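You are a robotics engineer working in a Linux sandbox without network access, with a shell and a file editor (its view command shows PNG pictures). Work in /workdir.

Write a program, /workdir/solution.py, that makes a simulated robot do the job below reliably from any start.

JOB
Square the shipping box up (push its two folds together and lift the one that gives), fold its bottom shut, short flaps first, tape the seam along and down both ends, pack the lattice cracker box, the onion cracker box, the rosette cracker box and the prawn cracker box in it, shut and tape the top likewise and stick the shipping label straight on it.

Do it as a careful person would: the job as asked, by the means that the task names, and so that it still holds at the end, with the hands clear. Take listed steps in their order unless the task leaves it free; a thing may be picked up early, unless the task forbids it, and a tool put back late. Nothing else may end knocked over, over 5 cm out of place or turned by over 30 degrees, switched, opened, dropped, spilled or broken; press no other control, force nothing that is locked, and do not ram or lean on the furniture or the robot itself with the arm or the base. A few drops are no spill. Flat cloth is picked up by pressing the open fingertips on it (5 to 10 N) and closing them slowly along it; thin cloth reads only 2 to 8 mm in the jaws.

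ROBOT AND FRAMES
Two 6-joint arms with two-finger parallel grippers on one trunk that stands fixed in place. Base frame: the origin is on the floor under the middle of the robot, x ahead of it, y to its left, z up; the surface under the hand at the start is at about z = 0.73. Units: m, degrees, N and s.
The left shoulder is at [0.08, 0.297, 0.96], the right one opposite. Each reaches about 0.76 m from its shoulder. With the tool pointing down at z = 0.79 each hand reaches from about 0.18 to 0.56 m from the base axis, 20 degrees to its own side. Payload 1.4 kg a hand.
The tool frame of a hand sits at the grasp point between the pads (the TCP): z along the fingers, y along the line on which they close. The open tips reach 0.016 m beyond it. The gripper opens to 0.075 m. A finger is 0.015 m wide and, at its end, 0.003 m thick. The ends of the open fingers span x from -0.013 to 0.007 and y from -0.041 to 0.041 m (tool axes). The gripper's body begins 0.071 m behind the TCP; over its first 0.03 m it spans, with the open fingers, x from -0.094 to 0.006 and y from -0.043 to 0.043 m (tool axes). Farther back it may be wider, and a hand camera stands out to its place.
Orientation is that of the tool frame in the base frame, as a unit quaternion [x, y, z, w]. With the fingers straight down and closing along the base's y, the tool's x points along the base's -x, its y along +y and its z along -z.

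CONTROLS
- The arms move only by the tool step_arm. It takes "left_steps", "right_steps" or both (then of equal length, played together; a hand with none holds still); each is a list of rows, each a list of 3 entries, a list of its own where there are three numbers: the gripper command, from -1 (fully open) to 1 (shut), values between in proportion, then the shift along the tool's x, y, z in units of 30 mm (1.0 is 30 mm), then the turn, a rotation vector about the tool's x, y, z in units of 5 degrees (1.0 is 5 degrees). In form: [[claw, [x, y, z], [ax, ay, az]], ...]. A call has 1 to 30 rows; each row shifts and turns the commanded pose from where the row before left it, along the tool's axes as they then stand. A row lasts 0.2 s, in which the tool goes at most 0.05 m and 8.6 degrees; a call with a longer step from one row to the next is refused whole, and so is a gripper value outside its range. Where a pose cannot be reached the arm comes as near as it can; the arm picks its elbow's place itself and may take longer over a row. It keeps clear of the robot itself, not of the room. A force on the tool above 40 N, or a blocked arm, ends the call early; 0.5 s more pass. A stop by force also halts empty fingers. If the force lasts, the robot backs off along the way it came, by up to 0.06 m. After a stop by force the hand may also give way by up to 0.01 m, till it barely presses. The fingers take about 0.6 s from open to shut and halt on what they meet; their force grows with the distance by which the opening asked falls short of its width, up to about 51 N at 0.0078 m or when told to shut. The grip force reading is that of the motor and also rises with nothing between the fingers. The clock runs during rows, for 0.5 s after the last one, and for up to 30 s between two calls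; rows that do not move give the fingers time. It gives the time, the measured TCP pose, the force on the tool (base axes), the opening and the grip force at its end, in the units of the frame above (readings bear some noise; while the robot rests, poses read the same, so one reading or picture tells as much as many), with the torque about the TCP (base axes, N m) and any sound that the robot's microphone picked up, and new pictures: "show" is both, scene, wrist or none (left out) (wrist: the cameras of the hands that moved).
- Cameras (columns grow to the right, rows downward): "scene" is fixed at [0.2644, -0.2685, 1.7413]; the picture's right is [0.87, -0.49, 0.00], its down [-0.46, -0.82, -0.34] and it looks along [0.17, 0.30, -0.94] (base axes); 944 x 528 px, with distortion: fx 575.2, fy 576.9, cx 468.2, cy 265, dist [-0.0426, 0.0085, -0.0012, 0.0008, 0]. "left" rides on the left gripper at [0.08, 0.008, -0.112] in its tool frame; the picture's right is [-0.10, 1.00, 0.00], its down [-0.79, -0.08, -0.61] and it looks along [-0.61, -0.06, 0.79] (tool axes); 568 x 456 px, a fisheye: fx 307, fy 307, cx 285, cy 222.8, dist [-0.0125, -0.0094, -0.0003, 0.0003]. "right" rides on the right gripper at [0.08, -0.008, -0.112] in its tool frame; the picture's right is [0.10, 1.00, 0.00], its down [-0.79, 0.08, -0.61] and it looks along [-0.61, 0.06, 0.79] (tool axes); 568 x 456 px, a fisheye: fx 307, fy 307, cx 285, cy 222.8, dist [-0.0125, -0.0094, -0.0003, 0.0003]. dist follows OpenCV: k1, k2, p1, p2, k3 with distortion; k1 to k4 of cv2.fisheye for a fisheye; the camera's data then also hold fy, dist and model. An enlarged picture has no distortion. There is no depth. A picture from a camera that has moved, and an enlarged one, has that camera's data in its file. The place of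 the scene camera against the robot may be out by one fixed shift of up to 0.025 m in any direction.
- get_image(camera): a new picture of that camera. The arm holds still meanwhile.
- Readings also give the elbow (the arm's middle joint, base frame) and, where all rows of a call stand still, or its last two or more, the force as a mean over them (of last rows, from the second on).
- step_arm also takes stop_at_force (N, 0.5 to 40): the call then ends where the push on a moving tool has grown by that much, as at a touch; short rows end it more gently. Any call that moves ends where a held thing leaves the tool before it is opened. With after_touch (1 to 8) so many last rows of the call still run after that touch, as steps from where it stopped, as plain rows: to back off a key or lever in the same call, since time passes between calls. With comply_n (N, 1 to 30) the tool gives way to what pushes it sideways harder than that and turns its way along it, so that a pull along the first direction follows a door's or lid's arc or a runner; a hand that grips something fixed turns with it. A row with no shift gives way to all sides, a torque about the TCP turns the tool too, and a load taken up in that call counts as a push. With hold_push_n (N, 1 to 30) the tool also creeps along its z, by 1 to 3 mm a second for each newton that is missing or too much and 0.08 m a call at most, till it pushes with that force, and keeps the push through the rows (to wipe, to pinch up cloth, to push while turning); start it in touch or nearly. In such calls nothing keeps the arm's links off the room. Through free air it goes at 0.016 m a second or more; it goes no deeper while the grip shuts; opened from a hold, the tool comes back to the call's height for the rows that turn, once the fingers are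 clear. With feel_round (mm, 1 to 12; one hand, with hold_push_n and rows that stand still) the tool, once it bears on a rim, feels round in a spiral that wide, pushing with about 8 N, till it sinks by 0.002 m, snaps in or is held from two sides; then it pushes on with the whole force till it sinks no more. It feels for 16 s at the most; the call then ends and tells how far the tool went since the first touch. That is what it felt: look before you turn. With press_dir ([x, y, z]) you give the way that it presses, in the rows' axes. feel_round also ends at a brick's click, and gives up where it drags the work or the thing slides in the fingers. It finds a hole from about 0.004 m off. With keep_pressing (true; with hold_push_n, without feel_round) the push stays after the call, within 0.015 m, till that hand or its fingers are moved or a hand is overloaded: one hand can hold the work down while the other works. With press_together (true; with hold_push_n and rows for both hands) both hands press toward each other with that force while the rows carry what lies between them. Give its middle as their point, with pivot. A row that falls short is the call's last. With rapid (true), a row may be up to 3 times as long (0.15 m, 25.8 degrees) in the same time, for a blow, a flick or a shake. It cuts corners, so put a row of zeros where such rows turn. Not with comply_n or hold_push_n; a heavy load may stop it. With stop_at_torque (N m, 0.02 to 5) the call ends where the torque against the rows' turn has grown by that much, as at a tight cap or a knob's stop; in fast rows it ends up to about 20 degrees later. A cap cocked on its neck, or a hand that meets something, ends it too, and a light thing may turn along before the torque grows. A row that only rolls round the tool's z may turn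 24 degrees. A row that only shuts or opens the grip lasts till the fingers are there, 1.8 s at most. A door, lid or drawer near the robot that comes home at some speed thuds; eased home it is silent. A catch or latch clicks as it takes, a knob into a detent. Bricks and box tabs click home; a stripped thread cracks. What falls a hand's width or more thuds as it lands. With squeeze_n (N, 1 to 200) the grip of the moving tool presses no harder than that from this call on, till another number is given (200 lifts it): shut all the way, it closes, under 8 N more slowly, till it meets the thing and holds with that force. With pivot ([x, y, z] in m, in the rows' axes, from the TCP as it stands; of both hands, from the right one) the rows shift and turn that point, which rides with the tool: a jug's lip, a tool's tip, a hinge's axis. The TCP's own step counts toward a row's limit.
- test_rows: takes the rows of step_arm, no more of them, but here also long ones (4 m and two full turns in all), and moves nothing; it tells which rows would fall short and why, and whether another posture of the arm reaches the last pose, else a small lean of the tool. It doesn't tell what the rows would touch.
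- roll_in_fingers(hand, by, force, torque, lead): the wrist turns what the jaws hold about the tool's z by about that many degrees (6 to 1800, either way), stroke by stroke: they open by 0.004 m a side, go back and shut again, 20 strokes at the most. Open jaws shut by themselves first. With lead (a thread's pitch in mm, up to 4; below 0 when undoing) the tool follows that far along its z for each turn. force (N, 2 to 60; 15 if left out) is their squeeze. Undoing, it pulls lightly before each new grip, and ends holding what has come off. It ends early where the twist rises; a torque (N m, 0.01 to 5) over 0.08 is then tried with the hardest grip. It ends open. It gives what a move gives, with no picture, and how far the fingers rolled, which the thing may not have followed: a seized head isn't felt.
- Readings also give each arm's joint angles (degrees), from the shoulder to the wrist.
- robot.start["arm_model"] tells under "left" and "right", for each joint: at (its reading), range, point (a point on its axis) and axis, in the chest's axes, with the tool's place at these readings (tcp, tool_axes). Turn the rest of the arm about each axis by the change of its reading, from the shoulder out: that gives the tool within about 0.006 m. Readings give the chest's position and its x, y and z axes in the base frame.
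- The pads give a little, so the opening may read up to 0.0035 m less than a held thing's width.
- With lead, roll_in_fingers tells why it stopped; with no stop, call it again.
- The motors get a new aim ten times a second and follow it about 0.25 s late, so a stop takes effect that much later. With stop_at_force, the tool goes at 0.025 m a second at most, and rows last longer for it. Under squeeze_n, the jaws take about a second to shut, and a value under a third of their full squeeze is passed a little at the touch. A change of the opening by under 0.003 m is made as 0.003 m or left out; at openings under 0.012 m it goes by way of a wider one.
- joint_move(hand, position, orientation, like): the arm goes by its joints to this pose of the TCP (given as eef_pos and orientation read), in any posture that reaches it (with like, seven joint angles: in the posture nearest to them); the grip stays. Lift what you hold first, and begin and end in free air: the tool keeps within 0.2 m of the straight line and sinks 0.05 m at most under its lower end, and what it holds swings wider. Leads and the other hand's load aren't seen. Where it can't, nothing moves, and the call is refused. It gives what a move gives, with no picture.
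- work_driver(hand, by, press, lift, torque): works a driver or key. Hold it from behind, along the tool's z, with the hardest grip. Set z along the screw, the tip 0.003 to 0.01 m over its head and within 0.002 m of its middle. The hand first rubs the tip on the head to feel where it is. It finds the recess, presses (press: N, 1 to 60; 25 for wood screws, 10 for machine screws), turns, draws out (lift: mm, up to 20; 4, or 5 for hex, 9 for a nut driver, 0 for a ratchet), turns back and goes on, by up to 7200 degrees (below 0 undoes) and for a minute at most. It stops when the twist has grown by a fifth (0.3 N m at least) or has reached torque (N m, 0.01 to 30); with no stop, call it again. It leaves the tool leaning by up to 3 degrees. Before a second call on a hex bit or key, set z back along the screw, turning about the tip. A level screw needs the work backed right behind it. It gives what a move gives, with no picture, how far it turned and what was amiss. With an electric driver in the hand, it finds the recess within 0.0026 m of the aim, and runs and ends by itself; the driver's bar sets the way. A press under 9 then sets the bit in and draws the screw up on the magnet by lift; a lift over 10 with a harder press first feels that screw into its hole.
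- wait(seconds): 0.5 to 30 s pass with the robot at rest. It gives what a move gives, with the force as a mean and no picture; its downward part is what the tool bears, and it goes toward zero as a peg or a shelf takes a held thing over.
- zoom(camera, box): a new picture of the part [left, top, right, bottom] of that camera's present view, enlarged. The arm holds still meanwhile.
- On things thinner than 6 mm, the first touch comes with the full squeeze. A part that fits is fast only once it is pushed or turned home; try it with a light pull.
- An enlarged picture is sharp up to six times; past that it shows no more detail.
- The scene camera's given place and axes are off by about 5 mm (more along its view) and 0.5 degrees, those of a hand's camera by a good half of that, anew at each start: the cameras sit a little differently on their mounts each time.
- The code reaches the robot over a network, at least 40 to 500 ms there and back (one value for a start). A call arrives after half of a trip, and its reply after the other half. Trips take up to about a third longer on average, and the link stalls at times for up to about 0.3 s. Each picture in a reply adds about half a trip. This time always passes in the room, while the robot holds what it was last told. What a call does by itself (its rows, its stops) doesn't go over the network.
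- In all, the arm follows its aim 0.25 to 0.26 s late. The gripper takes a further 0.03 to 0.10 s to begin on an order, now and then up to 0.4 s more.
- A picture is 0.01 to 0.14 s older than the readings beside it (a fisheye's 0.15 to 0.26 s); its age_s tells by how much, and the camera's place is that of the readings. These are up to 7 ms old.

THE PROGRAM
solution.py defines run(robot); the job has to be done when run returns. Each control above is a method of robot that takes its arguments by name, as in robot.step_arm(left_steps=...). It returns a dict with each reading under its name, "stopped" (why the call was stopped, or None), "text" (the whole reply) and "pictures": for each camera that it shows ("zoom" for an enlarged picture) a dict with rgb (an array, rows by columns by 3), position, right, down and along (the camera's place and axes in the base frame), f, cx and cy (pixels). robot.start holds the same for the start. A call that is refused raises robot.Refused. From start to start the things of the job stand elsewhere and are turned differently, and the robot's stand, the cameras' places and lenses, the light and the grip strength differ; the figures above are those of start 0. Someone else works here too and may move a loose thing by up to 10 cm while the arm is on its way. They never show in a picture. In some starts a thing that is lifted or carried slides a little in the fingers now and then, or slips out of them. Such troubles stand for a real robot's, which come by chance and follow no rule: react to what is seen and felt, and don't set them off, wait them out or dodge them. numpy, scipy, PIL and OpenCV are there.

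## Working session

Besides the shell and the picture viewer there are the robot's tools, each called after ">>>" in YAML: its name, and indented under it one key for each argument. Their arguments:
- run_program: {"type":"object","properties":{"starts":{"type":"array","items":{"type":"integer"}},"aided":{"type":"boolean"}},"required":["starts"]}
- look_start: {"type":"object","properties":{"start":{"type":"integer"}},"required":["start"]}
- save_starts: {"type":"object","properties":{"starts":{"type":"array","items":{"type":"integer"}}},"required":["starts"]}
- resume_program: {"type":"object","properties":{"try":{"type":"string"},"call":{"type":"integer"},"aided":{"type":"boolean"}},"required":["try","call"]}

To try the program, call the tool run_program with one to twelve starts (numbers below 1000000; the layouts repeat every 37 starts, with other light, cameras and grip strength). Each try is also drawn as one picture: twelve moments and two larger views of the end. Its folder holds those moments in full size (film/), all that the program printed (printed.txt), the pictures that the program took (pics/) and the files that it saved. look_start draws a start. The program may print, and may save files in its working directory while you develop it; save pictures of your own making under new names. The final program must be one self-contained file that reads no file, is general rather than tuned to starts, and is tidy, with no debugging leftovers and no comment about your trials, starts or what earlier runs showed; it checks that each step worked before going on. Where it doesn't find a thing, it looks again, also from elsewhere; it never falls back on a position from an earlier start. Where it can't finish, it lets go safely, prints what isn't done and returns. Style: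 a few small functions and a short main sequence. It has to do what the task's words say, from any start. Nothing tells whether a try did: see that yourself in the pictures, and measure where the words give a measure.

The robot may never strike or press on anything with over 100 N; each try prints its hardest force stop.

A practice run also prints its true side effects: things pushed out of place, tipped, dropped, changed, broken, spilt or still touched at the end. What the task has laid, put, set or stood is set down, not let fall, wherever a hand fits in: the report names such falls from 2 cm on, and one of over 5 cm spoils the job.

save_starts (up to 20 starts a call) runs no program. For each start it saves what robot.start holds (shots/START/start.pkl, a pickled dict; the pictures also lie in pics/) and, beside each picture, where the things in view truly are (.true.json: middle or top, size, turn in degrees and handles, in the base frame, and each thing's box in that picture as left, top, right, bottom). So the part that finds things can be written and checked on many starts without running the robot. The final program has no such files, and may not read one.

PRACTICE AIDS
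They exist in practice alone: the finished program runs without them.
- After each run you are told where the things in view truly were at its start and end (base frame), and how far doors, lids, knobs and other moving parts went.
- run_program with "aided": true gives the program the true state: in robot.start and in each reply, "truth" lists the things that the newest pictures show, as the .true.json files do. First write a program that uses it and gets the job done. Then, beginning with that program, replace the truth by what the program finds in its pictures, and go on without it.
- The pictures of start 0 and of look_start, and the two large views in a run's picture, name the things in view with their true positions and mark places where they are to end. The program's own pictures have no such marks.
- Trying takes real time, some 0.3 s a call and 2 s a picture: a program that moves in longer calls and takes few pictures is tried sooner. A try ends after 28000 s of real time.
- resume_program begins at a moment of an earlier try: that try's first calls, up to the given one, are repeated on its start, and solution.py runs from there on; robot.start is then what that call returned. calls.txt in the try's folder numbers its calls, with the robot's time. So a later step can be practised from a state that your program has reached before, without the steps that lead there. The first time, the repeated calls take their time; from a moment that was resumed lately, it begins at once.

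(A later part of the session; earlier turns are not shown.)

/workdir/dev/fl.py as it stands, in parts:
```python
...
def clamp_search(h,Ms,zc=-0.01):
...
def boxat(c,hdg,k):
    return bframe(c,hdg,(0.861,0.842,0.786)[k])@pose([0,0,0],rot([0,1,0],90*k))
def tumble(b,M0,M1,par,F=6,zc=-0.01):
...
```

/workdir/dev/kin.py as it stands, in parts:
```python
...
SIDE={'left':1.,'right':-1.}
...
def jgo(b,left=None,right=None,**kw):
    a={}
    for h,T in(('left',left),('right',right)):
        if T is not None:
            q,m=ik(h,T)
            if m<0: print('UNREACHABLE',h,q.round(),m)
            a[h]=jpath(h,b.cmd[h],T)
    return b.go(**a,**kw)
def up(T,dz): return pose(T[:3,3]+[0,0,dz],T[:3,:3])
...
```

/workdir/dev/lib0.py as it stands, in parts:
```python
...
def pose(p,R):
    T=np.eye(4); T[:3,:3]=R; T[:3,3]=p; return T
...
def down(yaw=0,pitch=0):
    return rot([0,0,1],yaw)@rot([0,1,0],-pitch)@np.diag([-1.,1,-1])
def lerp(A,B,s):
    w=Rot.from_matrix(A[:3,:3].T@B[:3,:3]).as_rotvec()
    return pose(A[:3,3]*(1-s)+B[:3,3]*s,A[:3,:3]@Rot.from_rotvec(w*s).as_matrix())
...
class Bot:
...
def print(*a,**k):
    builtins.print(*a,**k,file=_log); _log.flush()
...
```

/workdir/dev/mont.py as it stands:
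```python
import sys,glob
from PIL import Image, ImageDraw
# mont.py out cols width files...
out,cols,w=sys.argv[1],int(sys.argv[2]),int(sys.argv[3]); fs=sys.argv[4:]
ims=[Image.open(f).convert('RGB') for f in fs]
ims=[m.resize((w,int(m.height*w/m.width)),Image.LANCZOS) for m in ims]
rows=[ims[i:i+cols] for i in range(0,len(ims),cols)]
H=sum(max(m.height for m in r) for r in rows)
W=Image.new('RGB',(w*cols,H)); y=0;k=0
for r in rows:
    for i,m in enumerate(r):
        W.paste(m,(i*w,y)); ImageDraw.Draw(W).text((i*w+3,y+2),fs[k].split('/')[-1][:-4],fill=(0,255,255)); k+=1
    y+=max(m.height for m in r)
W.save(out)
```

```bash
cd /workdir; cat dev/col.py dev/tp.py dev/fl.py dev/e31.py; cat dev/mk.sh dev/last.sh /tmp/hd.py /tmp/dry.py /tmp/d1.py /tmp/t6.py /tmp/t8.py
```

```text
def hand_spheres(w=0.0):
    S=[]
    for s in(-1,1):
        y=s*(w/2+0.002)
        S+=[(0.003,y,0.012,.004),(-0.009,y,0.012,.004),(0.002,y,-0.025,.005),(-0.045,y,-0.025,.005),(0,y,-0.055,.007),(-0.07,y,-0.052,.006)]
        S+=[(x,s*0.028,-0.086,.016) for x in(-0.079,-0.044,-0.009)]
    S+=[(-0.044,0,-0.122,.036),(-0.044,0,-0.1665,.04),(0.03,0,-0.122,.012),(0.085,0,-0.118,.022)]
    return np.array(S)
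def spheres(h,T,w=0.0):
    q=ik(h,T)[0]; _,(a,e,j4,j5)=fk(h,q,True); S=hand_spheres(w)
    P=[np.c_[S[:,:3]@T[:3,:3].T+T[:3,3],S[:,3]]]
    az=rot([0,0,1],-SIDE[h]*q[0]); out=-(az@rot([0,1,0],q[1]+q[2]+q[3]))[:,0]
    P.append([[*(j5+0.07*out),.034],[*(j4+0.04*out),.034]]+[[*(a+(e-a)*k),.045] for k in(.3,.65,1)]+[[*(e+(j4-e)*k),.04] for k in(.25,.5,.75,1)])
    return np.vstack(P)
def armgap(A,B): return (np.linalg.norm(A[:,None,:3]-B[None,:,:3],axis=2)-A[:,None,3]-B[None,:,3]).min()
def boxgap(S,F,half):
    d=np.abs((S[:,:3]-F[:3,3])@F[:3,:3])-half
    return (np.linalg.norm(np.maximum(d,0),axis=1)+np.minimum(d.max(1),0)-S[:,3]).min()
def bframe(c,head,z): return pose([c[0],c[1],z],rot([0,0,1],head))
def at(F,*p): return F[:3,:3]@p+F[:3,3]
def flap_tip(B,e,half,ph,r,along,R,o):
    """B: x along the seam; e: inward direction (box axes)"""
    e=np.array(e,float); t=np.radians(ph)
    p=-half*e+r*(np.cos(t)*Z+np.sin(t)*e)+0.002*(np.sin(t)*Z-np.cos(t)*e)+along
    return tip(at(B,*p),B[:3,:3]@R,o)
def short_pose(B,h,ph,r=0.055,fw=None):
    s=SIDE[h]; e=np.array([s,0,0.]); ln=np.interp(ph,[0,70,135],[45,40,14])
    fw=(0 if h=='left' else 20) if fw is None else fw
    z=-Z+np.tan(np.radians(ln))*e+np.tan(np.radians(fw))*np.array([0,1,0])
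    return flap_tip(B,e,0.11,ph,r,np.array([0,0.02*fw/20,0]),frame(z,-e),(np.interp(ph,[30,90],[-0.013,0.007]),0,0.016))
def truebox(b,k='bottom',z=None):
    look(b); P={}
    for n in('left','right','front','back'):
        t=tr(b.r,f'shipping box {n} {k} flap')
        if t: P[n]=(np.array(t['pivot']),unit(t['axis']))
    n='back' if 'back' in P else 'front'; a=P[n][1]*[1,1,0]; a=unit(a*np.sign(a@[1,-1,0]))
    c=(P['front'][0]+P['back'][0])/2 if 'front' in P and 'back' in P else (P['left'][0]+P['right'][0])/2
    return bframe(c,np.degrees(np.arctan2(a[1],a[0])),P[n][0][2]-0.004)
def head(F): return np.degrees(np.arctan2(F[1,0],F[0,0]))
def short_pose(B,h,ph,r=0.055,fw=0,off=0.0,ln=None):
    s=SIDE[h]; e=np.array([s,0,0.]); ln=np.interp(ph,[0,90,140],[45,45,28]) if ln is None else ln
    R=rot([1,0,0],fw)@frame(-Z+np.tan(np.radians(ln))*e,-e)
    return flap_tip(B,e,0.11,ph,r,np.array([0,off,0]),R,(np.interp(ph,[30,90],[-0.013,0.007]),0,0.016))
def anchor_pose(B,h,side=-1,psi=40,along=0.06):
    s=SIDE[h]; e=np.array([s,0,0.]); R=frame(-Z+np.tan(np.radians(psi))*e,-e)
    return pose(at(B,-s*along,side*0.082,0.064),B[:3,:3]@R)
def hinge(b,n,k='bottom'):
    t=tr(b.r,f'shipping box {n} {k} flap'); a=unit(np.array(t['axis'])*[1,1,0]); return np.array(t['pivot']),a*np.sign(a@[1,-1,0])
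def nearframe(b):
    look(b); p,a=hinge(b,'front'); return bframe(p+0.082*np.cross(Z,a),np.degrees(np.arctan2(a[1],a[0])),0.908)
def squeeze_short(b,B,F=4.5,show=(),w=0.06,top=140):
    def S(ph,f,r=None):
        o={}
        for h in('left','right'):
            e=SIDE[h]*B[:3,0]; t=np.radians(ph)
            T=short_pose(B,h,ph,np.interp(ph,[0,60,140],[0.066,0.062,0.055]))
            o[h]=push(h,T,f*(np.cos(t)*e-np.sin(t)*Z))
        return o
    def out(P,d,z): return {h:sh(T,-d*SIDE[h]*B[:3,0]+z*Z) for h,T in P.items()}
    g=gap2grip(w); jgo(b,**out(S(0,0),0.05,0.05),gl=g,gr=g); b.go(**out(S(0,0),0.03,0))
    for ph,f in((0,0),(5,F),(20,F),(35,F),(50,F),(70,F),(90,F),(115,F),(top,F)):
        b.go(**S(ph,f),v=0.01,**({'show':'scene'} if ph in show else {})); rep3(b,ph)
    P=[S(110,0),S(80,0),S(50,0),out(S(30,0),0.04,0.03)]
    b.go(**{h:[p[h] for p in P] for h in P[0]},v=0.015,show='scene'); rep3(b,'back')
def square(b,B,over=137):
    A=anchor_pose(B,'left')
    def wp(th,z):
        t=np.radians(th); return tip(at(B,0.112+0.125*np.cos(t),-0.08+0.125*np.sin(t),z-0.025),B[:3,:3]@rot([0,0,1],-8)@frame([-np.tan(np.radians(60)),0,-1],[1,0,0]),(-0.013,0,0.016))
    W=sh(wp(50,0.025),0.05*B[:3,0]); jgo(b,left=up(A,0.025),right=sh(W,0.06*Z),gr=1)
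    b.go(right=[W]+[wp(th,0.025) for th in(60,90,110,125,over)],v=0.015,show='scene'); rep3(b,'over')
    b.go(right=[wp(th,0.025) for th in(115,95,70)],v=0.015); rep3(b,'back')
    b.go(right=[wp(th,0.025) for th in(80,93)],v=0.01); rep3(b,'sq')
    b.go(left=up(A,-0.005),right=wp(93,0),v=0.01); rep3(b,'down')
    b.go(gl=-0.5,hold=2); b.go(left=sh(A,0.07*Z-0.06*B[:3,0]),right=sh(b.cmd['right'],0.05*B[:3,0]))
def midframe(b,k='bottom',z=0.908):
    look(b); l,r=hinge(b,'left',k)[0],hinge(b,'right',k)[0]; d=r-l
    return bframe((l+r)/2,np.degrees(np.arctan2(d[1],d[0])),z)
def lag(b,h,cap=12.):
    """joint offset between command and arm, limited to that of a push of cap newtons"""
    q=joints(b.r,h); d=ik(h,b.cmd[h])[0]-ik(h,b.T(h))[0]
    e=np.linalg.norm(b.cmd[h][:3,3]-b.T(h)[:3,3]); return d*min(1,cap/300/max(e,1e-6))
def off(h,T,d): return fk(h,ik(h,T)[0]+d)
def track(b,cap=12.,**kw):
    a={h:off(h,kw.pop(h),lag(b,h,cap)) for h in('left','right') if h in kw}
    return b.go(**a,**kw)
def err(b,P): return ' '.join(f'{h[0]}{((b.T(h)[:3,3]-T[:3,3])*1000).round().astype(int)}' for h,T in P.items())
def square(b,B,over=137):
    A=anchor_pose(B,'left'); U=up(A,0.025)
    def wp(th,z):
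        t=np.radians(th); return tip(at(B,0.112+0.125*np.cos(t),-0.08+0.125*np.sin(t),z-0.025),B[:3,:3]@rot([0,0,1],-8)@frame([-np.tan(np.radians(60)),0,-1],[1,0,0]),(-0.013,0,0.016))
    W=sh(wp(50,0.025),0.05*B[:3,0]); jgo(b,left=U,right=sh(W,0.02*Z),gr=1)
    b.go(right=[W]+[wp(th,0.025) for th in(60,90,110)],v=0.015)
    for th in(125,over): track(b,left=U,right=wp(th,0.025),v=0.015); rep3(b,th)
    b.go(left=[U]*3,right=[wp(th,0.025) for th in(115,95,70)],v=0.015); rep3(b,'back')
    b.go(right=wp(85,0.025),v=0.01); track(b,left=U,right=wp(91,0.025)); rep3(b,'sq')
    b.go(left=up(b.cmd['left'],-0.03),right=up(b.cmd['right'],-0.025),v=0.01); rep3(b,'down')
    b.go(right=sh(b.cmd['right'],0.05*B[:3,0])); b.go(gl=-0.7,hold=2); b.go(left=sh(b.T('left'),0.07*Z-0.06*B[:3,0]))
def squeeze_short(b,B,show=(),w=0.06,top=140):
    S=lambda ph: {h:short_pose(B,h,ph,np.interp(ph,[0,60,140],[0.064,0.062,0.055]),fw=np.interp(ph,[0,90],[10,0])) for h in('left','right')}
    def out(P,d,z): return {h:sh(T,-d*SIDE[h]*B[:3,0]+z*Z) for h,T in P.items()}
    g=gap2grip(w); jgo(b,**out(S(0),0.04,0.01),gl=g,gr=g); b.go(**out(S(0),0.015,0))
    for ph in(0,12,24,36,50,65,80,100,120,top):
        track(b,**S(ph),v=0.01,**({'show':'scene'} if ph in show else {})); rep3(b,f'{ph} {err(b,S(ph))}')
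    P=[S(110),S(80),S(50),out(S(30),0.04,0.02)]
    b.go(**{h:[p[h] for p in P] for h in P[0]},v=0.015,show='scene'); rep3(b,'back')
def two_pose(B,h,ph,side=-1):
    return short_pose(B,h,ph,np.interp(ph,[0,60,140],[0.060,0.064,0.055]),off=side*np.interp(ph,[45,80],[0.022,0]),fw=np.interp(ph,[45,90],[12,4]),ln=np.interp(ph,[0,60,100,140],[28,38,38,28]))
def fold_short(b,B,h,A,show=(),top=140):
    o='left' if h=='right' else 'right'; e=SIDE[h]*B[:3,0]
    S=lambda ph: two_pose(B,h,ph)
    jgo(b,**{h:sh(S(0),-0.09*e),'g'+h[0]:gap2grip(0.062)}); b.go(**{h:sh(S(0),-0.02*e)},v=0.015)
    for ph in(0,10,20,32,45,60,75,90,115,top):
        P={h:S(ph),o:A}; track(b,**P,v=0.01,**({'show':'scene'} if ph in show else {})); rep3(b,f'{ph} {err(b,P)}')
    b.go(**{h:[S(110),S(80),S(50),sh(S(30),-0.05*e+0.01*Z)],o:[A]*4},v=0.015,show='scene'); rep3(b,'back')
def far_pose(B,ph,r=0.06,along=-0.07,yaw=15,pit=50):
    return flap_tip(B,[0,-1,0],0.082,ph,r,np.array([along,0,0.004]),down(yaw,pit),(0.005,0,0.016))
def near_pose(B,ph,along=-0.02):
    ln=np.interp(ph,[0,60],[22,42])
    return flap_tip(B,[0,1,0],0.082,ph,np.interp(ph,[0,50],[0.055,0.06]),np.array([along,0,0.004]),down(90,ln),(np.interp(ph,[30,90],[-0.013,0.007]),0,0.016))
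def hold_pose(B,z=0.0,along=-0.07,pit=45):
    return tip(at(B,along,0,0.008+z),B[:3,:3]@down(0,pit),(0.007,0,0.016))
def rep4(b,tag,hs=('left','right')):
    s=boxstate(b.r).replace('None','-'); import re
    print(f'{tag} t={b.r["time"]:.0f}',' '.join(f'{h[0]}F{np.round(b.r[h+"_contact_force"]).astype(int)}' for h in hs),re.sub(r'(?<=\d)\.\d(?=[,\] ])','',s[s.find('yaw'):s.find(' top')]).replace('(l,r,f,b)',''),s[4:s.find('yaw')])
def fold_short(b,B,h,A,show=(),top=152):
    o='left' if h=='right' else 'right'; e=SIDE[h]*B[:3,0]
    S=lambda ph: two_pose(B,h,ph)
    jgo(b,**{h:sh(S(0),-0.09*e),'g'+h[0]:gap2grip(0.062)}); b.go(**{h:sh(S(0),-0.02*e)},v=0.015)
    for ph in(0,15,30,45,60,75,95,120,top):
        P={h:S(ph),o:A}; track(b,cap=12 if ph<70 else 4,**P,v=0.01,**({'show':'scene'} if ph in show else {}))
        if ph in(45,75,top): rep4(b,f'{ph} {err(b,P)}')
    b.go(**{h:[S(110),S(80),S(50),sh(S(30),-0.05*e+0.01*Z)],o:[A]*4},v=0.015,show='scene'); rep4(b,'back')
def swap(b):
    B=nearframe(b); a=B[:3,0]
    A=anchor_pose(B,'right',along=0.07); b.go(right=[sh(A,0.05*Z+0.04*a),A],gr=-0.6,v=0.02); track(b,right=A); b.go(gr=1,hold=2); print(b.r['right_grip_width'])
    b.go(gl=-0.6,hold=2); b.go(left=sh(b.cmd['left'],0.055*Z-0.05*a)); b.go(left=sh(two_pose(B,'left',0),-0.07*a+0.04*Z)); rep4(b,'swap')
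def fold_long(b,B):
    a,c=B[:3,0],B[:3,1]
    L=lambda ph: far_pose(B,ph,r=np.interp(ph,[60,115],[0.06,0.055]),along=-0.04,yaw=np.interp(ph,[-20,45],[18,8]),pit=np.interp(ph,[60,115],[58,45])); R=lambda ph: near_pose(B,ph,-0.005)
    b.go(gr=-0.6,hold=2)
    b.go(left=[sh(L(-15),-0.08*a+0.03*Z),L(-15)],right=[sh(b.cmd['right'],0.055*Z+0.04*a),sh(R(0),-0.04*c+0.05*Z)],gl=1,v=0.02)
    b.go(right=sh(R(0),-0.02*c),gr=-0.9)
    for f,n in((0,0),(12,12),(25,25),(40,40),(60,40),(80,40),(100,40),(120,40),(80,40),(45,40),(40,60),(40,80),(40,100),(40,120),(40,80),(30,40),(-5,0)):
        P=dict(left=L(f),right=R(n)); track(b,cap=8 if max(f,n)<70 else 4,**P,v=0.01,**({'show':'scene'} if (f,n) in((40,40),(120,40),(40,120),(-5,0)) else {})); rep4(b,f'{f},{n} {err(b,P)}')
def servo(b,cap=12.,tol=0.005,n=3,show=None,**P):
    kw={k:P.pop(k) for k in list(P) if k not in('left','right')}
    for k in range(n):
        track(b,cap=cap,**P,**{'v':0.012,**kw})
        if max(np.linalg.norm(b.T(h)[:3,3]-T[:3,3]) for h,T in P.items())<tol: break
    if show: look(b,show)
    return k
def two_pose(B,h,ph,side=-1):
    I=lambda x,y: np.interp(ph,x,y)
    return short_pose(B,h,ph,I([0,40,90,150],[0.062,0.067,0.062,0.058]),off=side*I([45,80],[0.022,0]),fw=I([45,90],[12,4]),ln=I([0,60,100,140],[28,38,38,28]))
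def fold_short(b,B,h,A,show=(),top=150):
    o='left' if h=='right' else 'right'; e=SIDE[h]*B[:3,0]
    S=lambda ph: two_pose(B,h,ph)
    jgo(b,**{h:sh(S(0),-0.09*e),'g'+h[0]:gap2grip(0.062)}); b.go(**{h:sh(S(0),-0.02*e)},v=0.015)
    for ph in(0,15,30,45,60,80,105,130,top):
        P={h:S(ph),o:A}; k=servo(b,cap=12 if ph<70 else 7,**P,show='scene' if ph in show else None)
        if ph in(30,45,60,top): rep4(b,f'{ph} {k} {err(b,P)}')
    b.go(**{h:[S(110),S(80),S(50),sh(S(30),-0.05*e+0.01*Z)],o:[A]*4},v=0.015,show='scene'); rep4(b,'back')
def fold_long(b,B):
    a,c=B[:3,0],B[:3,1]
    L=lambda ph: far_pose(B,ph,r=np.interp(ph,[60,115],[0.064,0.058]),along=-0.04,yaw=np.interp(ph,[-20,45],[18,8]),pit=np.interp(ph,[60,115],[58,45])); R=lambda ph: near_pose(B,ph,-0.005)
    b.go(gr=-0.6,hold=2); U=sh(b.cmd['right'],0.05*Z+0.03*a)
    b.go(right=U,v=0.02); jgo(b,left=sh(L(-20),-0.08*a+0.03*Z),right=sh(R(0),-0.05*c+0.05*Z),gl=1)
    b.go(left=L(-20),right=sh(R(0),-0.025*c),gr=-0.9,show='scene'); rep4(b,'ready')
    for f,n in((0,0),(15,15),(30,30),(45,45),(70,40),(95,40),(120,40),(80,40),(40,40),(40,70),(40,95),(40,120),(40,80),(30,40),(-5,0)):
        P=dict(left=L(f),right=R(n)); k=servo(b,cap=10,n=3 if max(f,n)>=45 or f==n else 1,**P,show='scene' if (f,n) in((45,45),(120,40),(40,120),(-5,0)) else None); rep4(b,f'{f},{n} {k} {err(b,P)}')
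        if np.linalg.norm(b.T('left')[:3,3]-P['left'][:3,3])>0.03: return
def two_pose(B,h,ph,side=-1):
    I=lambda x,y: np.interp(ph,x,y)
    return short_pose(B,h,ph,I([0,40,90,150],[0.062,0.067,0.062,0.058]),off=I([45,80,140],[side*0.022,0,0.012]),fw=I([45,90,140],[12,6,12]),ln=I([0,60,100,140,165],[28,38,38,24,10]))
def fold_short(b,B,h,A,show=(),top=165):
    o='left' if h=='right' else 'right'; e=SIDE[h]*B[:3,0]
    S=lambda ph: two_pose(B,h,ph)
    jgo(b,**{h:sh(S(0),-0.09*e),'g'+h[0]:gap2grip(0.062)}); b.go(**{h:sh(S(0),-0.02*e)},v=0.015)
    for ph in(0,15,30,45,60,80,110,140,top):
        P={h:S(ph),o:A}; k=servo(b,cap=12 if ph<70 else 8,n=3 if ph in(15,30,45,top) else 1,**P,show='scene' if ph in show else None)
        if ph in(45,top): rep4(b,f'{ph} {k} {err(b,P)}')
    b.go(**{h:[S(140),S(110),S(80),S(50),sh(S(30),-0.05*e+0.01*Z)],o:[A]*5},v=0.02,show='scene'); rep4(b,'back')
def fold_long(b,B):
    a,c=B[:3,0],B[:3,1]
    L=lambda ph: far_pose(B,ph,r=0.062,along=-0.04,yaw=np.interp(ph,[-20,45],[18,8]),pit=np.interp(ph,[45,95],[58,45])); R=lambda ph: near_pose(B,ph,-0.005)
    b.go(gr=-0.6,hold=2); U=sh(b.cmd['right'],0.05*Z+0.03*a)
    b.go(right=U,v=0.02); jgo(b,left=sh(L(-25),-0.08*a+0.03*Z),right=sh(R(0),-0.05*c+0.05*Z),gl=1)
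    b.go(left=L(-25),right=sh(R(0),-0.025*c),gr=-0.9,show='scene'); rep4(b,'ready')
    for f,n in((0,0),(15,15),(30,30),(45,45),(70,40),(95,40),(60,40),(40,70),(40,95),(30,50),(-5,0)):
        P=dict(left=L(f),right=R(n)); k=servo(b,cap=12,n=3 if 95 in(f,n) or f==n else 1,**P,show='scene' if (f,n) in((45,45),(95,40),(40,95),(-5,0)) else None); rep4(b,f'{f},{n} {k} {err(b,P)}')
        if np.linalg.norm(b.T('left')[:3,3]-P['left'][:3,3])>0.03: return
def fold_short(b,B,h,A,show=(),top=166):
    o='left' if h=='right' else 'right'; e=SIDE[h]*B[:3,0]
    S=lambda ph: two_pose(B,h,ph)
    jgo(b,**{h:sh(S(0),-0.09*e),'g'+h[0]:gap2grip(0.062)}); b.go(**{h:sh(S(0),-0.02*e)},v=0.015)
    for ph in(0,15,30,45,60,80):
        P={h:S(ph),o:A}; k=servo(b,cap=12 if ph<70 else 8,n=3 if ph in(15,30,45) else 1,**P)
    b.go(**{h:[S(110),push(h,S(140),-2*e),push(h,S(top),-4*e)],o:[A,push(o,A,2*e),push(o,A,4*e)]},v=0.012); rep4(b,f'ff {err(b,{h:S(top),o:A})}')
    for k in range(5):
        P={h:sh(S(top),(b.T(o)[:3,3]-A[:3,3])*[1,1,0]),o:A}; e1=(b.T(h)[:3,3]-P[h][:3,3])@e
        if e1<0.002: break
        track(b,cap=14,**P); rep4(b,f'{k} {e1:.3f} {err(b,P)}')
    b.go(**{h:[S(140),S(110),S(80),S(50),sh(S(30),-0.05*e+0.01*Z)],o:[A]*5},v=0.02,show='scene'); rep4(b,'back')
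def fold_long(b,B):
    a,c=B[:3,0],B[:3,1]
    L=lambda ph: far_pose(B,ph,r=0.062,along=-0.025,yaw=np.interp(ph,[-20,45],[16,5]),pit=np.interp(ph,[45,95],[60,52])); R=lambda ph: near_pose(B,ph,-0.015)
    b.go(gr=-0.6,hold=2); U=sh(b.cmd['right'],0.05*Z+0.03*a)
    b.go(right=U,v=0.02); jgo(b,left=sh(L(-25),-0.08*a+0.03*Z),right=sh(R(0),-0.05*c+0.05*Z),gl=1)
    b.go(left=L(-25),right=sh(R(0),-0.025*c),gr=-1,show='scene'); rep4(b,'ready')
    for f,n in((0,0),(15,15),(30,30),(45,45),(70,35),(95,35),(60,35),(35,70),(35,95),(30,50),(-5,0)):
        P=dict(left=L(f),right=R(n)); k=servo(b,cap=12,n=3 if 95 in(f,n) or f==n else 1,**P,show='scene' if (f,n) in((45,45),(95,35),(35,95),(-5,0)) else None); rep4(b,f'{f},{n} {k} {err(b,P)}')
        if np.linalg.norm(b.T('left')[:3,3]-P['left'][:3,3])>0.03: return

def unwedge(b,B,A):
    e=-B[:3,0]; W=up(two_pose(B,'right',0),-0.075)
    b.go(right=[sh(W,-0.03*e),W,push('right',W,5*e)],left=[A,A,push('left',A,-4*e)],v=0.012,hold=2,show='scene'); rep4(b,'pushed')
    b.go(right=[sh(W,-0.03*e),sh(W,-0.05*e+0.08*Z)],left=[A,A],v=0.02,show='scene'); rep4(b,'unwedged')
def panels(B,l=0,r=0,n=0,f=0):
    o=[(B@pose([0,0,-0.047],np.eye(3)),np.array([0.112,0.082,0.05]))]
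    for ph,e,half,w,z in((l,[1,0,0],0.11,0.076,0),(r,[-1,0,0],0.11,0.076,0),(n,[0,1,0],0.082,0.107,0.004),(f,[0,-1,0],0.082,0.107,0.004)):
        e=np.array(e,float); t=np.radians(ph); u=np.cos(t)*Z+np.sin(t)*e
        o.append((B@pose(-half*e+z*Z+0.04*u,frame(u,np.cross(Z,e))),np.array([w,0.002,0.04])))
    return o
def bodygap(h,T,w,pan):
    S=spheres(h,T,w); keep=[i for i in range(len(S)) if i not in(0,1,2,3,9,10,11,12)]
    return round(1000*min(boxgap(S[keep],F,hf) for F,hf in pan))
def long_poses(B,ph):
    I=lambda x,y: np.interp(ph,x,y)
    L=far_pose(B,ph,r=I([0,45],[0.06,0.052]),along=I([35,75],[-0.03,-0.06]),yaw=I([-20,45],[24,8]),pit=I([0,60],[52,50]))
    R=flap_tip(B,[0,1,0],0.082,ph,I([0,45],[0.056,0.052]),np.array([I([35,75],[-0.02,0.03]),0,0.004]),down(90,I([0,60],[22,42])),(I([30,90],[-0.013,0.007]),0,0.016))
    return dict(left=L,right=R)
def fold_long(b,B):
    a,c=B[:3,0],B[:3,1]; S=lambda ph: long_poses(B,ph); L=S(-25)['left']; R=S(0)['right']
    b.go(gr=-0.2,hold=2); U=sh(b.cmd['right'],0.05*Z+0.03*a)
    b.go(right=U,v=0.02,show='scene'); rep4(b,'off'); jgo(b,left=sh(L,-0.06*a+0.05*Z),right=sh(R,-0.05*c+0.05*Z),gl=1)
    b.go(left=L,right=sh(R,-0.025*c),gr=-1,show='scene'); rep4(b,'ready')
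    for ph in(0,15,28,40,52,64,78,94):
        P=S(ph); k=servo(b,cap=14,n=3,**P,show='scene' if ph in(40,94) else None); rep4(b,f'{ph} {k} {err(b,P)}')
    P=[S(70),S(45),S(20)]
    b.go(**{h:[p[h] for p in P]+[up(P[-1][h],0.04)] for h in SIDE},v=0.015,show='scene'); rep4(b,'rest')
class Hyb:
    """position target with a push along F; sideways errors are integrated, along F the target follows the surface"""
    def __init__(s,h,pt=np.zeros(3),load=None): s.h=h; s.d=np.zeros(3); s.pt=np.array(pt,float); s.load=load
    def cmd(s,T,F):
        s.T,s.F=T,np.array(F,float); U=sh(T,s.d); L=[(s.F,at(U,*s.pt))]
        if s.load is not None: L.append((s.load[0]*Z,at(U,*s.load[1])))
        return pushes(s.h,U,L)
    def update(s,b,gain=0.8):
        e=at(s.T,*s.pt)-at(b.T(s.h),*s.pt); s.e=e
        if np.linalg.norm(s.F)>0.5:
            n=unit(s.F); s.d=s.d-(s.d@n)*n+gain*(e-(e@n)*n)-np.clip(e@n,-0.012,0.012)*n
        else: s.d=s.d+gain*e
        return e
def pin_pose(B,al=-0.05,z=0.0): return hold_pose(B,z,al,45)
def press_roof(b,B):
    L=Hyb('left',(0.007,0,0.016)); jgo(b,left=pin_pose(B,z=0.09),gl=-1); servo(b,left=pin_pose(B,z=0.075),n=2)
    L.d=b.cmd['left'][:3,3]-pin_pose(B,z=0.075)[:3,3]; L.d[2]=0
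    for z,f,w in((0.04,5,0.075),(0.015,8,0.075),(0.008,9,0.04)):
        b.go(left=L.cmd(pin_pose(B,z=z),-f*Z),gl=gap2grip(w),v=0.012); L.update(b,0.5); rep4(b,f'roof {L.e}',['left'])
    return L
def turn_box(b,B,L,to,zc=-0.06):
    Bs=[lerp(B,to,s) for s in np.linspace(0,1,4)]
    R=lambda B,o=0: tip(at(B,0.085,-0.083-o,zc),B[:3,:3]@down(85,52),(-0.003,0,0.016))
    jgo(b,right=up(R(B,0.05),0.04),gr=1); servo(b,right=R(B,0.02),n=1); 
    for Bk in Bs[1:]:
        b.go(left=L.cmd(pin_pose(Bk,z=0.008),-8*Z),right=push('right',R(Bk),3*Bk[:3,1]),v=0.012,show='scene'); L.update(b,0.3); rep4(b,'turn '+err(b,dict(right=R(Bk))))
    b.go(right=[R(Bk,0.04),up(R(Bk,0.06),0.1)])
    return Bs[-1]
def tape(b,B,H):
    B=up(B,0.009); a=B[:3,0]; Hi=np.linalg.inv(H); R=Hyb('right',at(Hi,*ROLLER),(5.0,at(Hi,*COM)))
    def mv(x,z,be,fa=0,fz=0,c=0,gain=0.4,**k):
        b.go(right=R.cmd(gunat(at(B,x,c,z),-a,be)@H,fa*a+fz*Z),v=0.015,**k); R.update(b,gain); p=(roller(b,H)-B[:3,3])@B[:3,:3]
        s=boxstate(b.r); print(f'{x:.3f},{z:.3f},{be} {(p*1000).round()} {b.r.get("heard","")}',s[4:s.find('tilt')]); return p
    def free(x,z,be,c=0):
        for k in range(4):
            p=mv(x,z,be,c=c,gain=0.7)
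            if np.linalg.norm(p-[x,c,z])<0.004: break
    jgo(b,right=guncmd(gunat(at(B,0.1,-0.05,0.05),-a,-15),H),w=4)
    free(0.085,0.025,-15,-0.055); z0=mv(0.085,0.008,-15,fz=-4,c=-0.055)[2]-0.012; B=up(B,z0); R.d[2]=0
    mv(0.1,0.03,-15,c=-0.04); mv(0.15,0.02,-15); free(0.14,-0.058,-15)
    for z in(-0.058,-0.03,-0.01): w=mv(0.122,z,-15,fa=-4.5)[0]
    R.d-=(R.d@a)*a; mv(w+0.016,-0.01,-15); mv(w+0.016,0.024,-15); free(w-0.018,0.02,-15)
    mv(w-0.018,0.012,-15,fz=-6)
    for x,be in((0.07,-10),(0.04,-5),(0.015,0)): mv(x,0.012,be,fz=-7)
    T=b.T('left'); b.go(left=[T,up(T,0.03),sh(T,0.06*Z-0.06*a+0.1*B[:3,1])],v=0.015,show='scene')
    K=lambda z: tip(at(B,-0.02,0.058,z),B[:3,:3]@down(-55,72),(0.007,0,0.016))
    jgo(b,left=sh(K(0.04),0.05*B[:3,1]-0.04*a),gl=1)
    for x,be in((-0.015,15),(-0.045,32),(-0.075,48)): mv(x,0.012,be,fz=-7)
    L=Hyb('left',(0.007,0,0.016)); servo(b,left=K(0.025),n=2); L.d=b.cmd['left'][:3,3]-K(0.025)[:3,3]; L.d[2]=0
    b.go(left=L.cmd(K(0.005),-12*Z),v=0.012,show='scene'); print(L.update(b))
    z1=mv(-0.09,0.012,50,fz=-5)[2]
    for x in np.arange(-0.1,-0.16,-0.01):
        p=mv(x,0.012,50,fz=-4,gain=0.2)
        if p[2]<z1-0.008: break
    B=up(B,z1-0.012); R.d[2]=0; x=p[0]; free(x-0.008,-0.014,50)
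    for z in(-0.014,-0.038,-0.06): x=mv(x+0.004,z,50,fa=4.5)[0]-0.004
    look(b)
    for be in(40,32,25):
        mv(x+0.004,-0.06,be,fa=4)
        if 'snap' in b.r.get('heard',''): break
    R.d-=(R.d@a)*a; mv(x-0.035,-0.05,35); mv(x-0.04,0.05,35)
    T=b.T('left'); b.go(left=[T,up(T,0.03),sh(T,0.05*Z+0.04*B[:3,1]-0.04*a)],v=0.015)
def clamp_pose(e,lam,psi,s,zc):
    e=np.array(e,float); d=rot([0,1,0],psi)@[0,0,-1.]; l=np.radians(lam)
    return tip(-0.082*e+[0,0,zc],frame(np.sin(l)*e+np.cos(l)*d,s*(np.cos(l)*e-np.sin(l)*d)),(0.007 if s>0 else -0.013,0,0.016))
def clamp_search(h,Ms,zc=-0.01):
    o=[]
    for lam,s in((42,1),(52,1),(65,1),(52,-1),(60,-1),(70,-1)):
        for psi in range(0,360,10):
            Hh=clamp_pose([0,-SIDE[h],0],lam,psi,s,zc); m=99
            for M in Ms:
                T=M@Hh; m=min(m,ik(h,T)[1])
                if m<0: break
                S=spheres(h,T,0.055); m=min(m,((S[:,2]-S[:,3]).min()-0.73)*1000)
            o.append((round(m),lam,s,psi))
    return max(o)
def boxat(c,hdg,k):
    return bframe(c,hdg,(0.861,0.842,0.786)[k])@pose([0,0,0],rot([0,1,0],90*k))
def tumble(b,M0,M1,par,F=6,zc=-0.01):
    Hh={h:clamp_pose([0,-SIDE[h],0],par[h][1],par[h][3],par[h][2],zc) for h in SIDE}
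    P=lambda M,o=0: {h:sh(M@Hh[h],o*SIDE[h]*M[:3,1]) for h in SIDE}
    g=gap2grip(0.055); jgo(b,**{h:up(T,0.03) for h,T in P(M0,0.05).items()},gl=g,gr=g); servo(b,**P(M0,0.015),n=2)
    Y={h:Hyb(h) for h in SIDE}
    for h in SIDE: Y[h].d=b.cmd[h][:3,3]-P(M0,0.015)[h][:3,3]
    def mv(Ms,f,show=None):
        path={h:[Y[h].cmd(P(M)[h],-f*SIDE[h]*M[:3,1]) for M in Ms] for h in SIDE}; b.go(**path,v=0.012,w=4,show='scene'); M=Ms[-1]; n=M[:3,1]
        for h in SIDE:
            e=P(M)[h][:3,3]-b.T(h)[:3,3]; Y[h].d+=0.6*(e-(e@n)*n)
        s=boxstate(b.r); print(err(b,P(M)),s[:s.find('wall')],b.r.get('heard',''))
    mv([M0],2); mv([M0],F); mv([up(M0,0.03)],F)
    for s in(0.33,0.66,1): mv([up(lerp(M0,M1,s),0.02+0.045*np.sin(np.pi*s))],F)
    mv([up(M1,-0.004)],F); mv([M1],0); b.go(**{h:[P(M1,0.04)[h],up(P(M1,0.06)[h],0.05)] for h in SIDE},v=0.015,show='scene'); print(boxstate(b.r))
def run(robot):
    b=Bot(robot,'062_start25'); jgo(b,left=pose([0.3,0.2,1.0],down(-20,40)),right=pose([0.3,-0.42,0.98],down(20,30)))
    M=[boxat((0.505,-0.149),-36,0),boxat((0.475,-0.13),-25,1),boxat((0.455,-0.065),-22,2)]
    for k in(0,1):
        Ms=[M[k],M[k+1],up(lerp(M[k],M[k+1],.5),.06)]; par={h:clamp_search(h,Ms) for h in SIDE}; print(par)
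        tumble(b,M[k],M[k+1],par)
#!/bin/bash
# usage: mk.sh lib exp
cd /workdir; cat "$@" > solution.py; python3 -c "import ast;ast.parse(open('solution.py').read())"
#!/bin/bash
# last.sh [n pics] [cols] [width] [pattern]: log + montage of the latest run
cd /workdir; d=$(ls -d runs/* | tail -1); echo $d; cut -c1-${W:-200} $d/log.txt | tail -${L:-70}; grep -i -A6 "traceback" $d/printed.txt | head -20
python3 dev/mont.py pics/a.png ${2:-3} ${3:-520} $(ls $d/pics/*${4:-}.png | tail -${1:-3})
import os; os.chdir('/tmp')
exec(''.join(open('/workdir/dev/'+f).read()+'\n' for f in('lib0.py','kin.py','gun.py','steps.py','col.py')))
print=builtins.print
def mg(h,T): return round(ik(h,T)[1])
# dry run: python3 /tmp/dry.py RUN CALL  (ideal arm, frozen truth from args)
import sys,os,pickle,builtins,json,glob
os.chdir('/tmp'); exec(open('/workdir/solution.py').read()); print=builtins.print
class Fake:
    _n=0
    def __init__(s,res,t):
        H=pickle.load(open(f'/workdir/runs/{res}/cmds.pkl','rb')); k=max(k for k in H if k<=t+1e-6); s.P=dict(H[k][0]); s.t=t; s.worst=[]; s.start=s.rep()
    def rep(s):
        r=dict(time=s.t,stopped=None,text='',heard=[],truth=[],pictures={c:dict(rgb=np.zeros((528,944,3),np.uint8),position=[.26,-.27,1.74],right=[.87,-.49,0],down=[-.46,-.82,-.34],along=[.17,.3,-.94],f=575,cx=468,cy=265) for c in('scene','left','right','zoom')})
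        for h,T in s.P.items():
            q=ik(h,T)[0]; r.update({h+'_eef_pos':T[:3,3],h+'_orientation':Rot.from_matrix(T[:3,:3]).as_quat(),h+'_grip_width':0.02,h+'_contact_force':np.zeros(3),h+'_joint angles':[q[0],q[1],0,*q[2:]]})
        return r
    def get_image(s,**k): return s.rep()
    zoom=wait=get_image
    def step_arm(s,**k):
        m={}; g=1
        for i in range(len(k.get('left_steps') or k['right_steps'])):
            for h in s.P:
                if h+'_steps' in k:
                    _,d,w=k[h+'_steps'][i]; s.P[h]=s.P[h]@pose(np.array(d)*.03,Rot.from_rotvec(np.radians(w)*5).as_matrix()); m[h]=min(m.get(h,99),ik(h,s.P[h])[1])
            s.t+=.2; g=min(g,armgap(spheres('left',s.P['left']),spheres('right',s.P['right'])))
        s.t+=.6
        if min(m.values())<8 or g<0.03:
            f=sys._getframe(); L=[]
            while f: L.append(f'{f.f_code.co_name}:{f.f_lineno}'); f=f.f_back
            print('LOW',{h:round(v) for h,v in m.items()},round(g*1000),L[2:-2],{h:ik(h,s.P[h])[0].round() for h in m})
        return s.rep()
exec(open('/tmp/dry.py').read())
run(Fake('062_start25',378))
exec(open('/tmp/hd.py').read())
import itertools
# box frame M: origin wall centre, x seam, z = toward closed bottom (up at start)
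def hand(e,half,lam,psi,s,d0):
    e=np.array(e,float); d=rot(e*np.sign(e.sum()),psi)@d0; l=np.radians(lam)
    z=np.sin(l)*e+np.cos(l)*d; x=s*(np.cos(l)*e-np.sin(l)*d)
    return tip(-half*e,frame(z,x),(0.007 if s>0 else -0.013,0,0.016))
def score(h,M,Hh):
    T=M@Hh; m=ik(h,T)[1]
    if m<0: return m
    S=spheres(h,T,0.06); return min(m,((S[:,2]-S[:,3]).min()-0.73)*1000)
def best(h,Ms,e,half):
    o=[]
    for lam,s in((40,1),(50,1),(65,1),(50,-1),(65,-1),(80,1)):
        for psi in range(0,360,15):
            Hh=hand(e,half,lam,psi,s,np.array([0,0,-1.])); m=99
            for M in Ms:
                m=min(m,score(h,M,Hh))
                if m<0: break
            o.append((round(m),lam,s,psi))
    return max(o)
for name,ax,half,zs in(('c',np.array([0,1.,0]),0.082,(0.86,0.842,0.786)),('a',np.array([1.,0,0]),0.112,(0.86,0.812,0.786))):
  eL=-ax if name=='c' else ax
  for step in(0,1):
   for sg in(1,-1):
    o=[]
    st=[((0.47,-0.12),-40)] if step==0 and name=='c' else [((x,-0.1),hd0) for x in(0.46,0.53) for hd0 in((-10,-30) if name=='c' else (-85,-100))]
    for (c0,h0) in st:
      for x1,h1 in itertools.product((0.46,0.53),(-10,-30) if name=='c' else (-85,-100)):
        M0=bframe(c0,h0,zs[step])@pose([0,0,0],rot(ax,sg*90*step)); M1=bframe((x1,-0.1),h1,zs[step+1])@pose([0,0,0],rot(ax,sg*90*(step+1)))
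        Ms=[M0,M1,up(lerp(M0,M1,0.5),0.05)]
        l,r=best('left',Ms,eL,half),best('right',Ms,-eL,half); o.append((min(l[0],r[0]),c0,h0,x1,h1,l,r))
    print(name,step,sg,sorted(o)[-1])
exec(open('/tmp/hd.py').read()); exec(open('/workdir/dev/fl.py').read())
import itertools
for c0,h0 in(((0.504,-0.148),-36),((0.47,-0.12),-43)):
  o=[]
  for x,y,h1 in itertools.product((0.44,0.49),(-0.14,-0.08),(-25,-10,5)):
    M0=boxat(c0,h0,0); M1=boxat((x,y),h1,1); Ms=[M0,M1,up(lerp(M0,M1,.5),.06)]; r=[clamp_search(h,Ms) for h in SIDE]; o.append((min(r)[0],x,y,h1,r))
  print(c0,*sorted(o)[-3:],sep='\n')
o=[]
for x,y,h1 in itertools.product((0.44,0.49),(-0.14,-0.08),(-25,-10,5)):
  for c2,h2 in(((0.46,-0.07),-40),((0.46,-0.07),-22)):
    M0=boxat((x,y),h1,1); M1=boxat(c2,h2,2); Ms=[M0,M1,up(lerp(M0,M1,.5),.06)]; r=[clamp_search(h,Ms) for h in SIDE]; o.append((min(r)[0],x,y,h1,h2,r))
print(*sorted(o)[-12:],sep='\n')
```

```bash
cd /workdir; cat > dev/e31.py <<'E'
def run(robot):
    b=Bot(robot,'062_start25'); jgo(b,left=pose([0.3,0.2,1.0],down(-20,40)),right=pose([0.3,-0.42,0.98],down(20,30)))
    M=[boxat((0.505,-0.149),-36,0),boxat((0.44,-0.08),-25,1),boxat((0.46,-0.07),-22,2)]
    for k in(0,1):
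        Ms=[M[k],M[k+1],up(lerp(M[k],M[k+1],.5),.06),up(M[k],0.03),up(M[k+1],0.02)]; par={h:clamp_search(h,Ms) for h in SIDE}; print(par)
        tumble(b,M[k],M[k+1],par)
E
dev/mk.sh dev/lib0.py dev/kin.py dev/gun.py dev/steps.py dev/col.py dev/tp.py dev/fl.py dev/e31.py; python3 /tmp/d1.py 2>&1 | cut -c1-220 | tail -30; tail -3 runs/062_start25/calls.txt | cut -c1-200
```

```text
l[-22 -26  -1] r[12 20  7]   []
l[-18 -25   5] r[15 15 -1]   []
l[-13 -25   6] r[12 13 -7]   []
l[ -8 -25   4] r[ 8 12 -6]   []
l[-10 -24   2] r[ 7 13 -2]   []
l[ 5 -5 -7] r[-3  1 -9]   []
 wall nan bot(l,r,f,b) [None, None, None, None] top [None, None, None, None]
{'left': (7, 52, 1, 180), 'right': (14, 60, -1, 240)}
LOW {'left': 8, 'right': 11} 197 ['track:380', 'servo:443', 'tumble:617'] {'left': array([ 13.,  64., 106., -80.,  26.,  90.]), 'right': array([  8.,  10., 163., -51.,  54., -54.])}
LOW {'left': 7, 'right': 13} 154 ['mv:621', 'tumble:625'] {'left': array([ 16.,  64., 107., -81.,  27.,  90.]), 'right': array([ 12.,  12., 161., -53.,  56., -52.])}
l[-6 -5  0] r[2 6 6]   []
LOW {'left': 7, 'right': 14} 129 ['mv:621', 'tumble:625'] {'left': array([ 17.,  64., 106., -81.,  26.,  90.]), 'right': array([ 13.,  13., 160., -56.,  54., -52.])}
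l[-17 -15  -1] r[ 6 17 14]   []
l[-12 -18   0] r[ 6 16  6]   []
l[ -9 -19   3] r[ 8 13 -1]   []
l[ -7 -21   4] r[ 7 12 -5]   []
  clamp left [17. 84. 26. 79. 36. 79.] -3
LOW {'left': 1, 'right': 11} 130 ['mv:621', 'tumble:626'] {'left': array([17., 84., 30., 79., 36., 79.]), 'right': array([ -1.,  60.,  83.,  60.,  13., -52.])}
l[-16 -20 -12] r[ 6 12 -4]   []
  clamp left [17. 87. 25. 80. 36. 79.] -4
Traceback (most recent call last):
  File "/tmp/d1.py", line 2, in <module>
    run(Fake('062_start25',378))
    ~~~^^^^^^^^^^^^^^^^^^^^^^^^^
  File "<string>", line 633, in run
  File "<string>", line 627, in tumble
  File "<string>", line 621, in mv
  File "<string>", line 47, in go
  File "<string>", line 188, in within
AssertionError: ('unreachable', 'left', array([17., 92., 14., 84., 36., 79.]), np.float64(-14.922344733861603))
200 377.0 s step_arm
201 377.4 s get_image
202 377.9 s zoom
```

```bash
cd /workdir; cat > dev/e31.py <<'E'
def run(robot):
    b=Bot(robot,'062_start25'); jgo(b,left=pose([0.3,0.2,1.0],down(-20,40)),right=pose([0.3,-0.42,0.98],down(20,30)))
    M=[boxat((0.505,-0.149),-36,0),boxat((0.44,-0.08),-25,1),boxat((0.46,-0.07),-22,2)]
    for k in(0,):
        Ms=[M[k],M[k+1],up(lerp(M[k],M[k+1],.5),.06),up(M[k],0.03),up(M[k+1],0.02)]; par={h:clamp_search(h,Ms) for h in SIDE}; print(par)
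        tumble(b,M[k],M[k+1],par)
E
dev/mk.sh dev/lib0.py dev/kin.py dev/gun.py dev/steps.py dev/col.py dev/tp.py dev/fl.py dev/e31.py; python3 /tmp/d1.py 2>&1 | cut -c1-220 | head -8
```

```text
{'left': (19, 42, 1, 260), 'right': (20, 52, -1, 320)}
l[-9 -7 -1] r[4 7 7]   []
l[-26 -22  -3] r[11 21 17]   []
l[-22 -26  -1] r[12 20  7]   []
l[-18 -25   5] r[15 15 -1]   []
l[-13 -25   6] r[12 13 -7]   []
l[ -8 -25   4] r[ 8 12 -6]   []
l[-10 -24   2] r[ 7 13 -2]   []
```

>>> resume_program:
  try: "062_start25"
  call: 201
  aided: true

```text
start 25: the program ran to its end; ended at 414 s after 15 calls; force stops 0; side effects: none; picture: runs/063_start25/film.png
truly, at the start (base frame, m): shipping box middle [0.487, -0.078, 0.732], turned -96.0 degrees; lattice cracker box middle [0.438, 0.198, 0.749], turned -59.0 degrees; shipping box inside top [0.443, -0.074, 0.813], turned -96.0 degrees; onion cracker box middle [0.428, 0.38, 0.749], turned -116.0 degrees; rosette cracker box middle [0.608, 0.143, 0.749], turned 148.0 degrees; prawn cracker box middle [0.547, 0.274, 0.749], turned -74.0 degrees; shipping label middle [0.665, 0.283, 0.805], turned -54.0 degrees; shipping box left bottom flap middle [0.403, -0.04, 0.738], turned to 0.0 degrees (shut 90.0, open 0.0); shipping box front bottom flap middle [0.396, -0.069, 0.732], turned to 0.0 degrees (shut 90.0, open 0.0); shipping box back bottom flap middle [0.381, -0.229, 0.741], turned to 0.0 degrees (shut 90.0, open 0.0); shipping box left wall middle [0.49, -0.048, 0.738], turned to 2.0 degrees (shut 90.0, open 0.0); shipping box back wall middle [0.472, -0.238, 0.741], turned to 178.0 degrees (shut 90.0, open 0.0); label feeder middle [0.686, 0.298, 0.767], turned -54.0 degrees; shipping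 box left top flap middle [0.577, -0.057, 0.738], turned to 0.0 degrees (shut 90.0, open 0.0); shipping box front top flap middle [0.578, -0.087, 0.732], turned to 0.0 degrees (shut 90.0, open 0.0); shipping box back top flap middle [0.562, -0.247, 0.741], turned to 0.0 degrees (shut 90.0, open 0.0)
truly, at the end (base frame, m): shipping box middle [0.469, -0.187, 0.861], turned -26.0 degrees; lattice cracker box middle [0.438, 0.198, 0.749], turned -59.0 degrees; shipping box inside top [0.505, -0.114, 0.906], turned -26.0 degrees; onion cracker box middle [0.428, 0.38, 0.749], turned -116.0 degrees; rosette cracker box middle [0.612, 0.147, 0.749], turned 149.0 degrees; prawn cracker box middle [0.547, 0.274, 0.749], turned -74.0 degrees; shipping label middle [0.665, 0.283, 0.805], turned -54.0 degrees; shipping box back wall middle [0.547, -0.043, 0.861], turned to 92.4 degrees (shut 90.0, open 0.0); shipping box front bottom flap middle [0.487, -0.15, 0.912], turned to 90.2 degrees (shut 90.0, open 0.0); shipping box back bottom flap middle [0.529, -0.08, 0.912], turned to 89.7 degrees (shut 90.0, open 0.0); shipping box left bottom flap middle [0.443, -0.085, 0.907], turned to 91.6 degrees (shut 90.0, open 0.0); shipping box left wall middle [0.407, -0.065, 0.861], turned to 87.6 degrees (shut 90.0, open 0.0); shipping box front top flap middle [0.469, -0.187, 0.77], turned to 0.3 degrees (shut 90.0, open 0.0); shipping box back top flap middle [0.546, -0.044, 0.77], turned to 1.4 degrees (shut 90.0, open 0.0); shipping box left top flap middle [0.407, -0.065, 0.774], turned to -1.0 degrees (shut 90.0, open 0.0); shipping box right bottom flap middle [0.572, -0.145, 0.906], turned to 93.6 degrees (shut 90.0, open 0.0)
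truly, parts that move: shipping box left bottom flap turns from 90 (shut) to 0 (open) degrees: 0 at the start, 0 to 91.7 on the way, 91.6 at the end; shipping box front bottom flap turns from 90 (shut) to 0 (open) degrees: 0 at the start, 0 to 90.4 on the way, 90.2 at the end; shipping box back bottom flap turns from 90 (shut) to 0 (open) degrees: 0 at the start, 0 to 90.3 on the way, 89.7 at the end; shipping box left wall turns from 90 (shut) to 0 (open) degrees: 2 at the start, 2 to 87.6 on the way, 87.6 at the end; shipping box back wall turns from 90 (shut) to 0 (open) degrees: 178 at the start, 92.4 to 178 on the way, 92.4 at the end; shipping box left top flap turns from 90 (shut) to 0 (open) degrees: 0 at the start, -1.1 to 0 on the way, -1 at the end; shipping box front top flap turns from 90 (shut) to 0 (open) degrees: 0 at the start, 0 to 1.7 on the way, 0.3 at the end; shipping box back top flap turns from 90 (shut) to 0 (open) degrees: 0 at the start, -7.4 to 1.4 on the way, 1.4 at the end
```

```bash
cd /workdir; W=150 dev/last.sh 6 3 520
```

```text
runs/063_start25
{'left': (19, 42, 1, 260), 'right': (20, 52, -1, 320)}
l[ -4  -3 -11] r[2 2 6] box [0.454, -0.216, 0.861] yaw -36.0 tilt 90  
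l[-6 -5 -9] r[3 4 4] box [0.452, -0.212, 0.866] yaw -37.0 tilt 92  
l[-5 -5 -1] r[ 2  4 -1] box [0.452, -0.213, 0.865] yaw -37.0 tilt 91  
l[-2 -7  0] r[5 3 1] box [0.465, -0.215, 0.88] yaw -33.0 tilt 97  
l[-1 -8  9] r[ 4  2 -2] box [0.471, -0.204, 0.884] yaw -26.0 tilt 99  
l[-3 -7  8] r[-1  3  1] box [0.468, -0.188, 0.861] yaw -26.0 tilt 90  
l[-2 -6  8] r[1 2 0] box [0.468, -0.187, 0.861] yaw -26.0 tilt 90  
l[-1 -3  0] r[ 0  1 -6] box [0.469, -0.187, 0.861] yaw -26.0 tilt 90  
box [0.469, -0.187, 0.861] yaw -26.0 tilt 90 wall 87.6 bot(l,r,f,b) [91.6, 93.6, 90.2, 89.7] top [-1.0, None, 0.3, 1.4]
```

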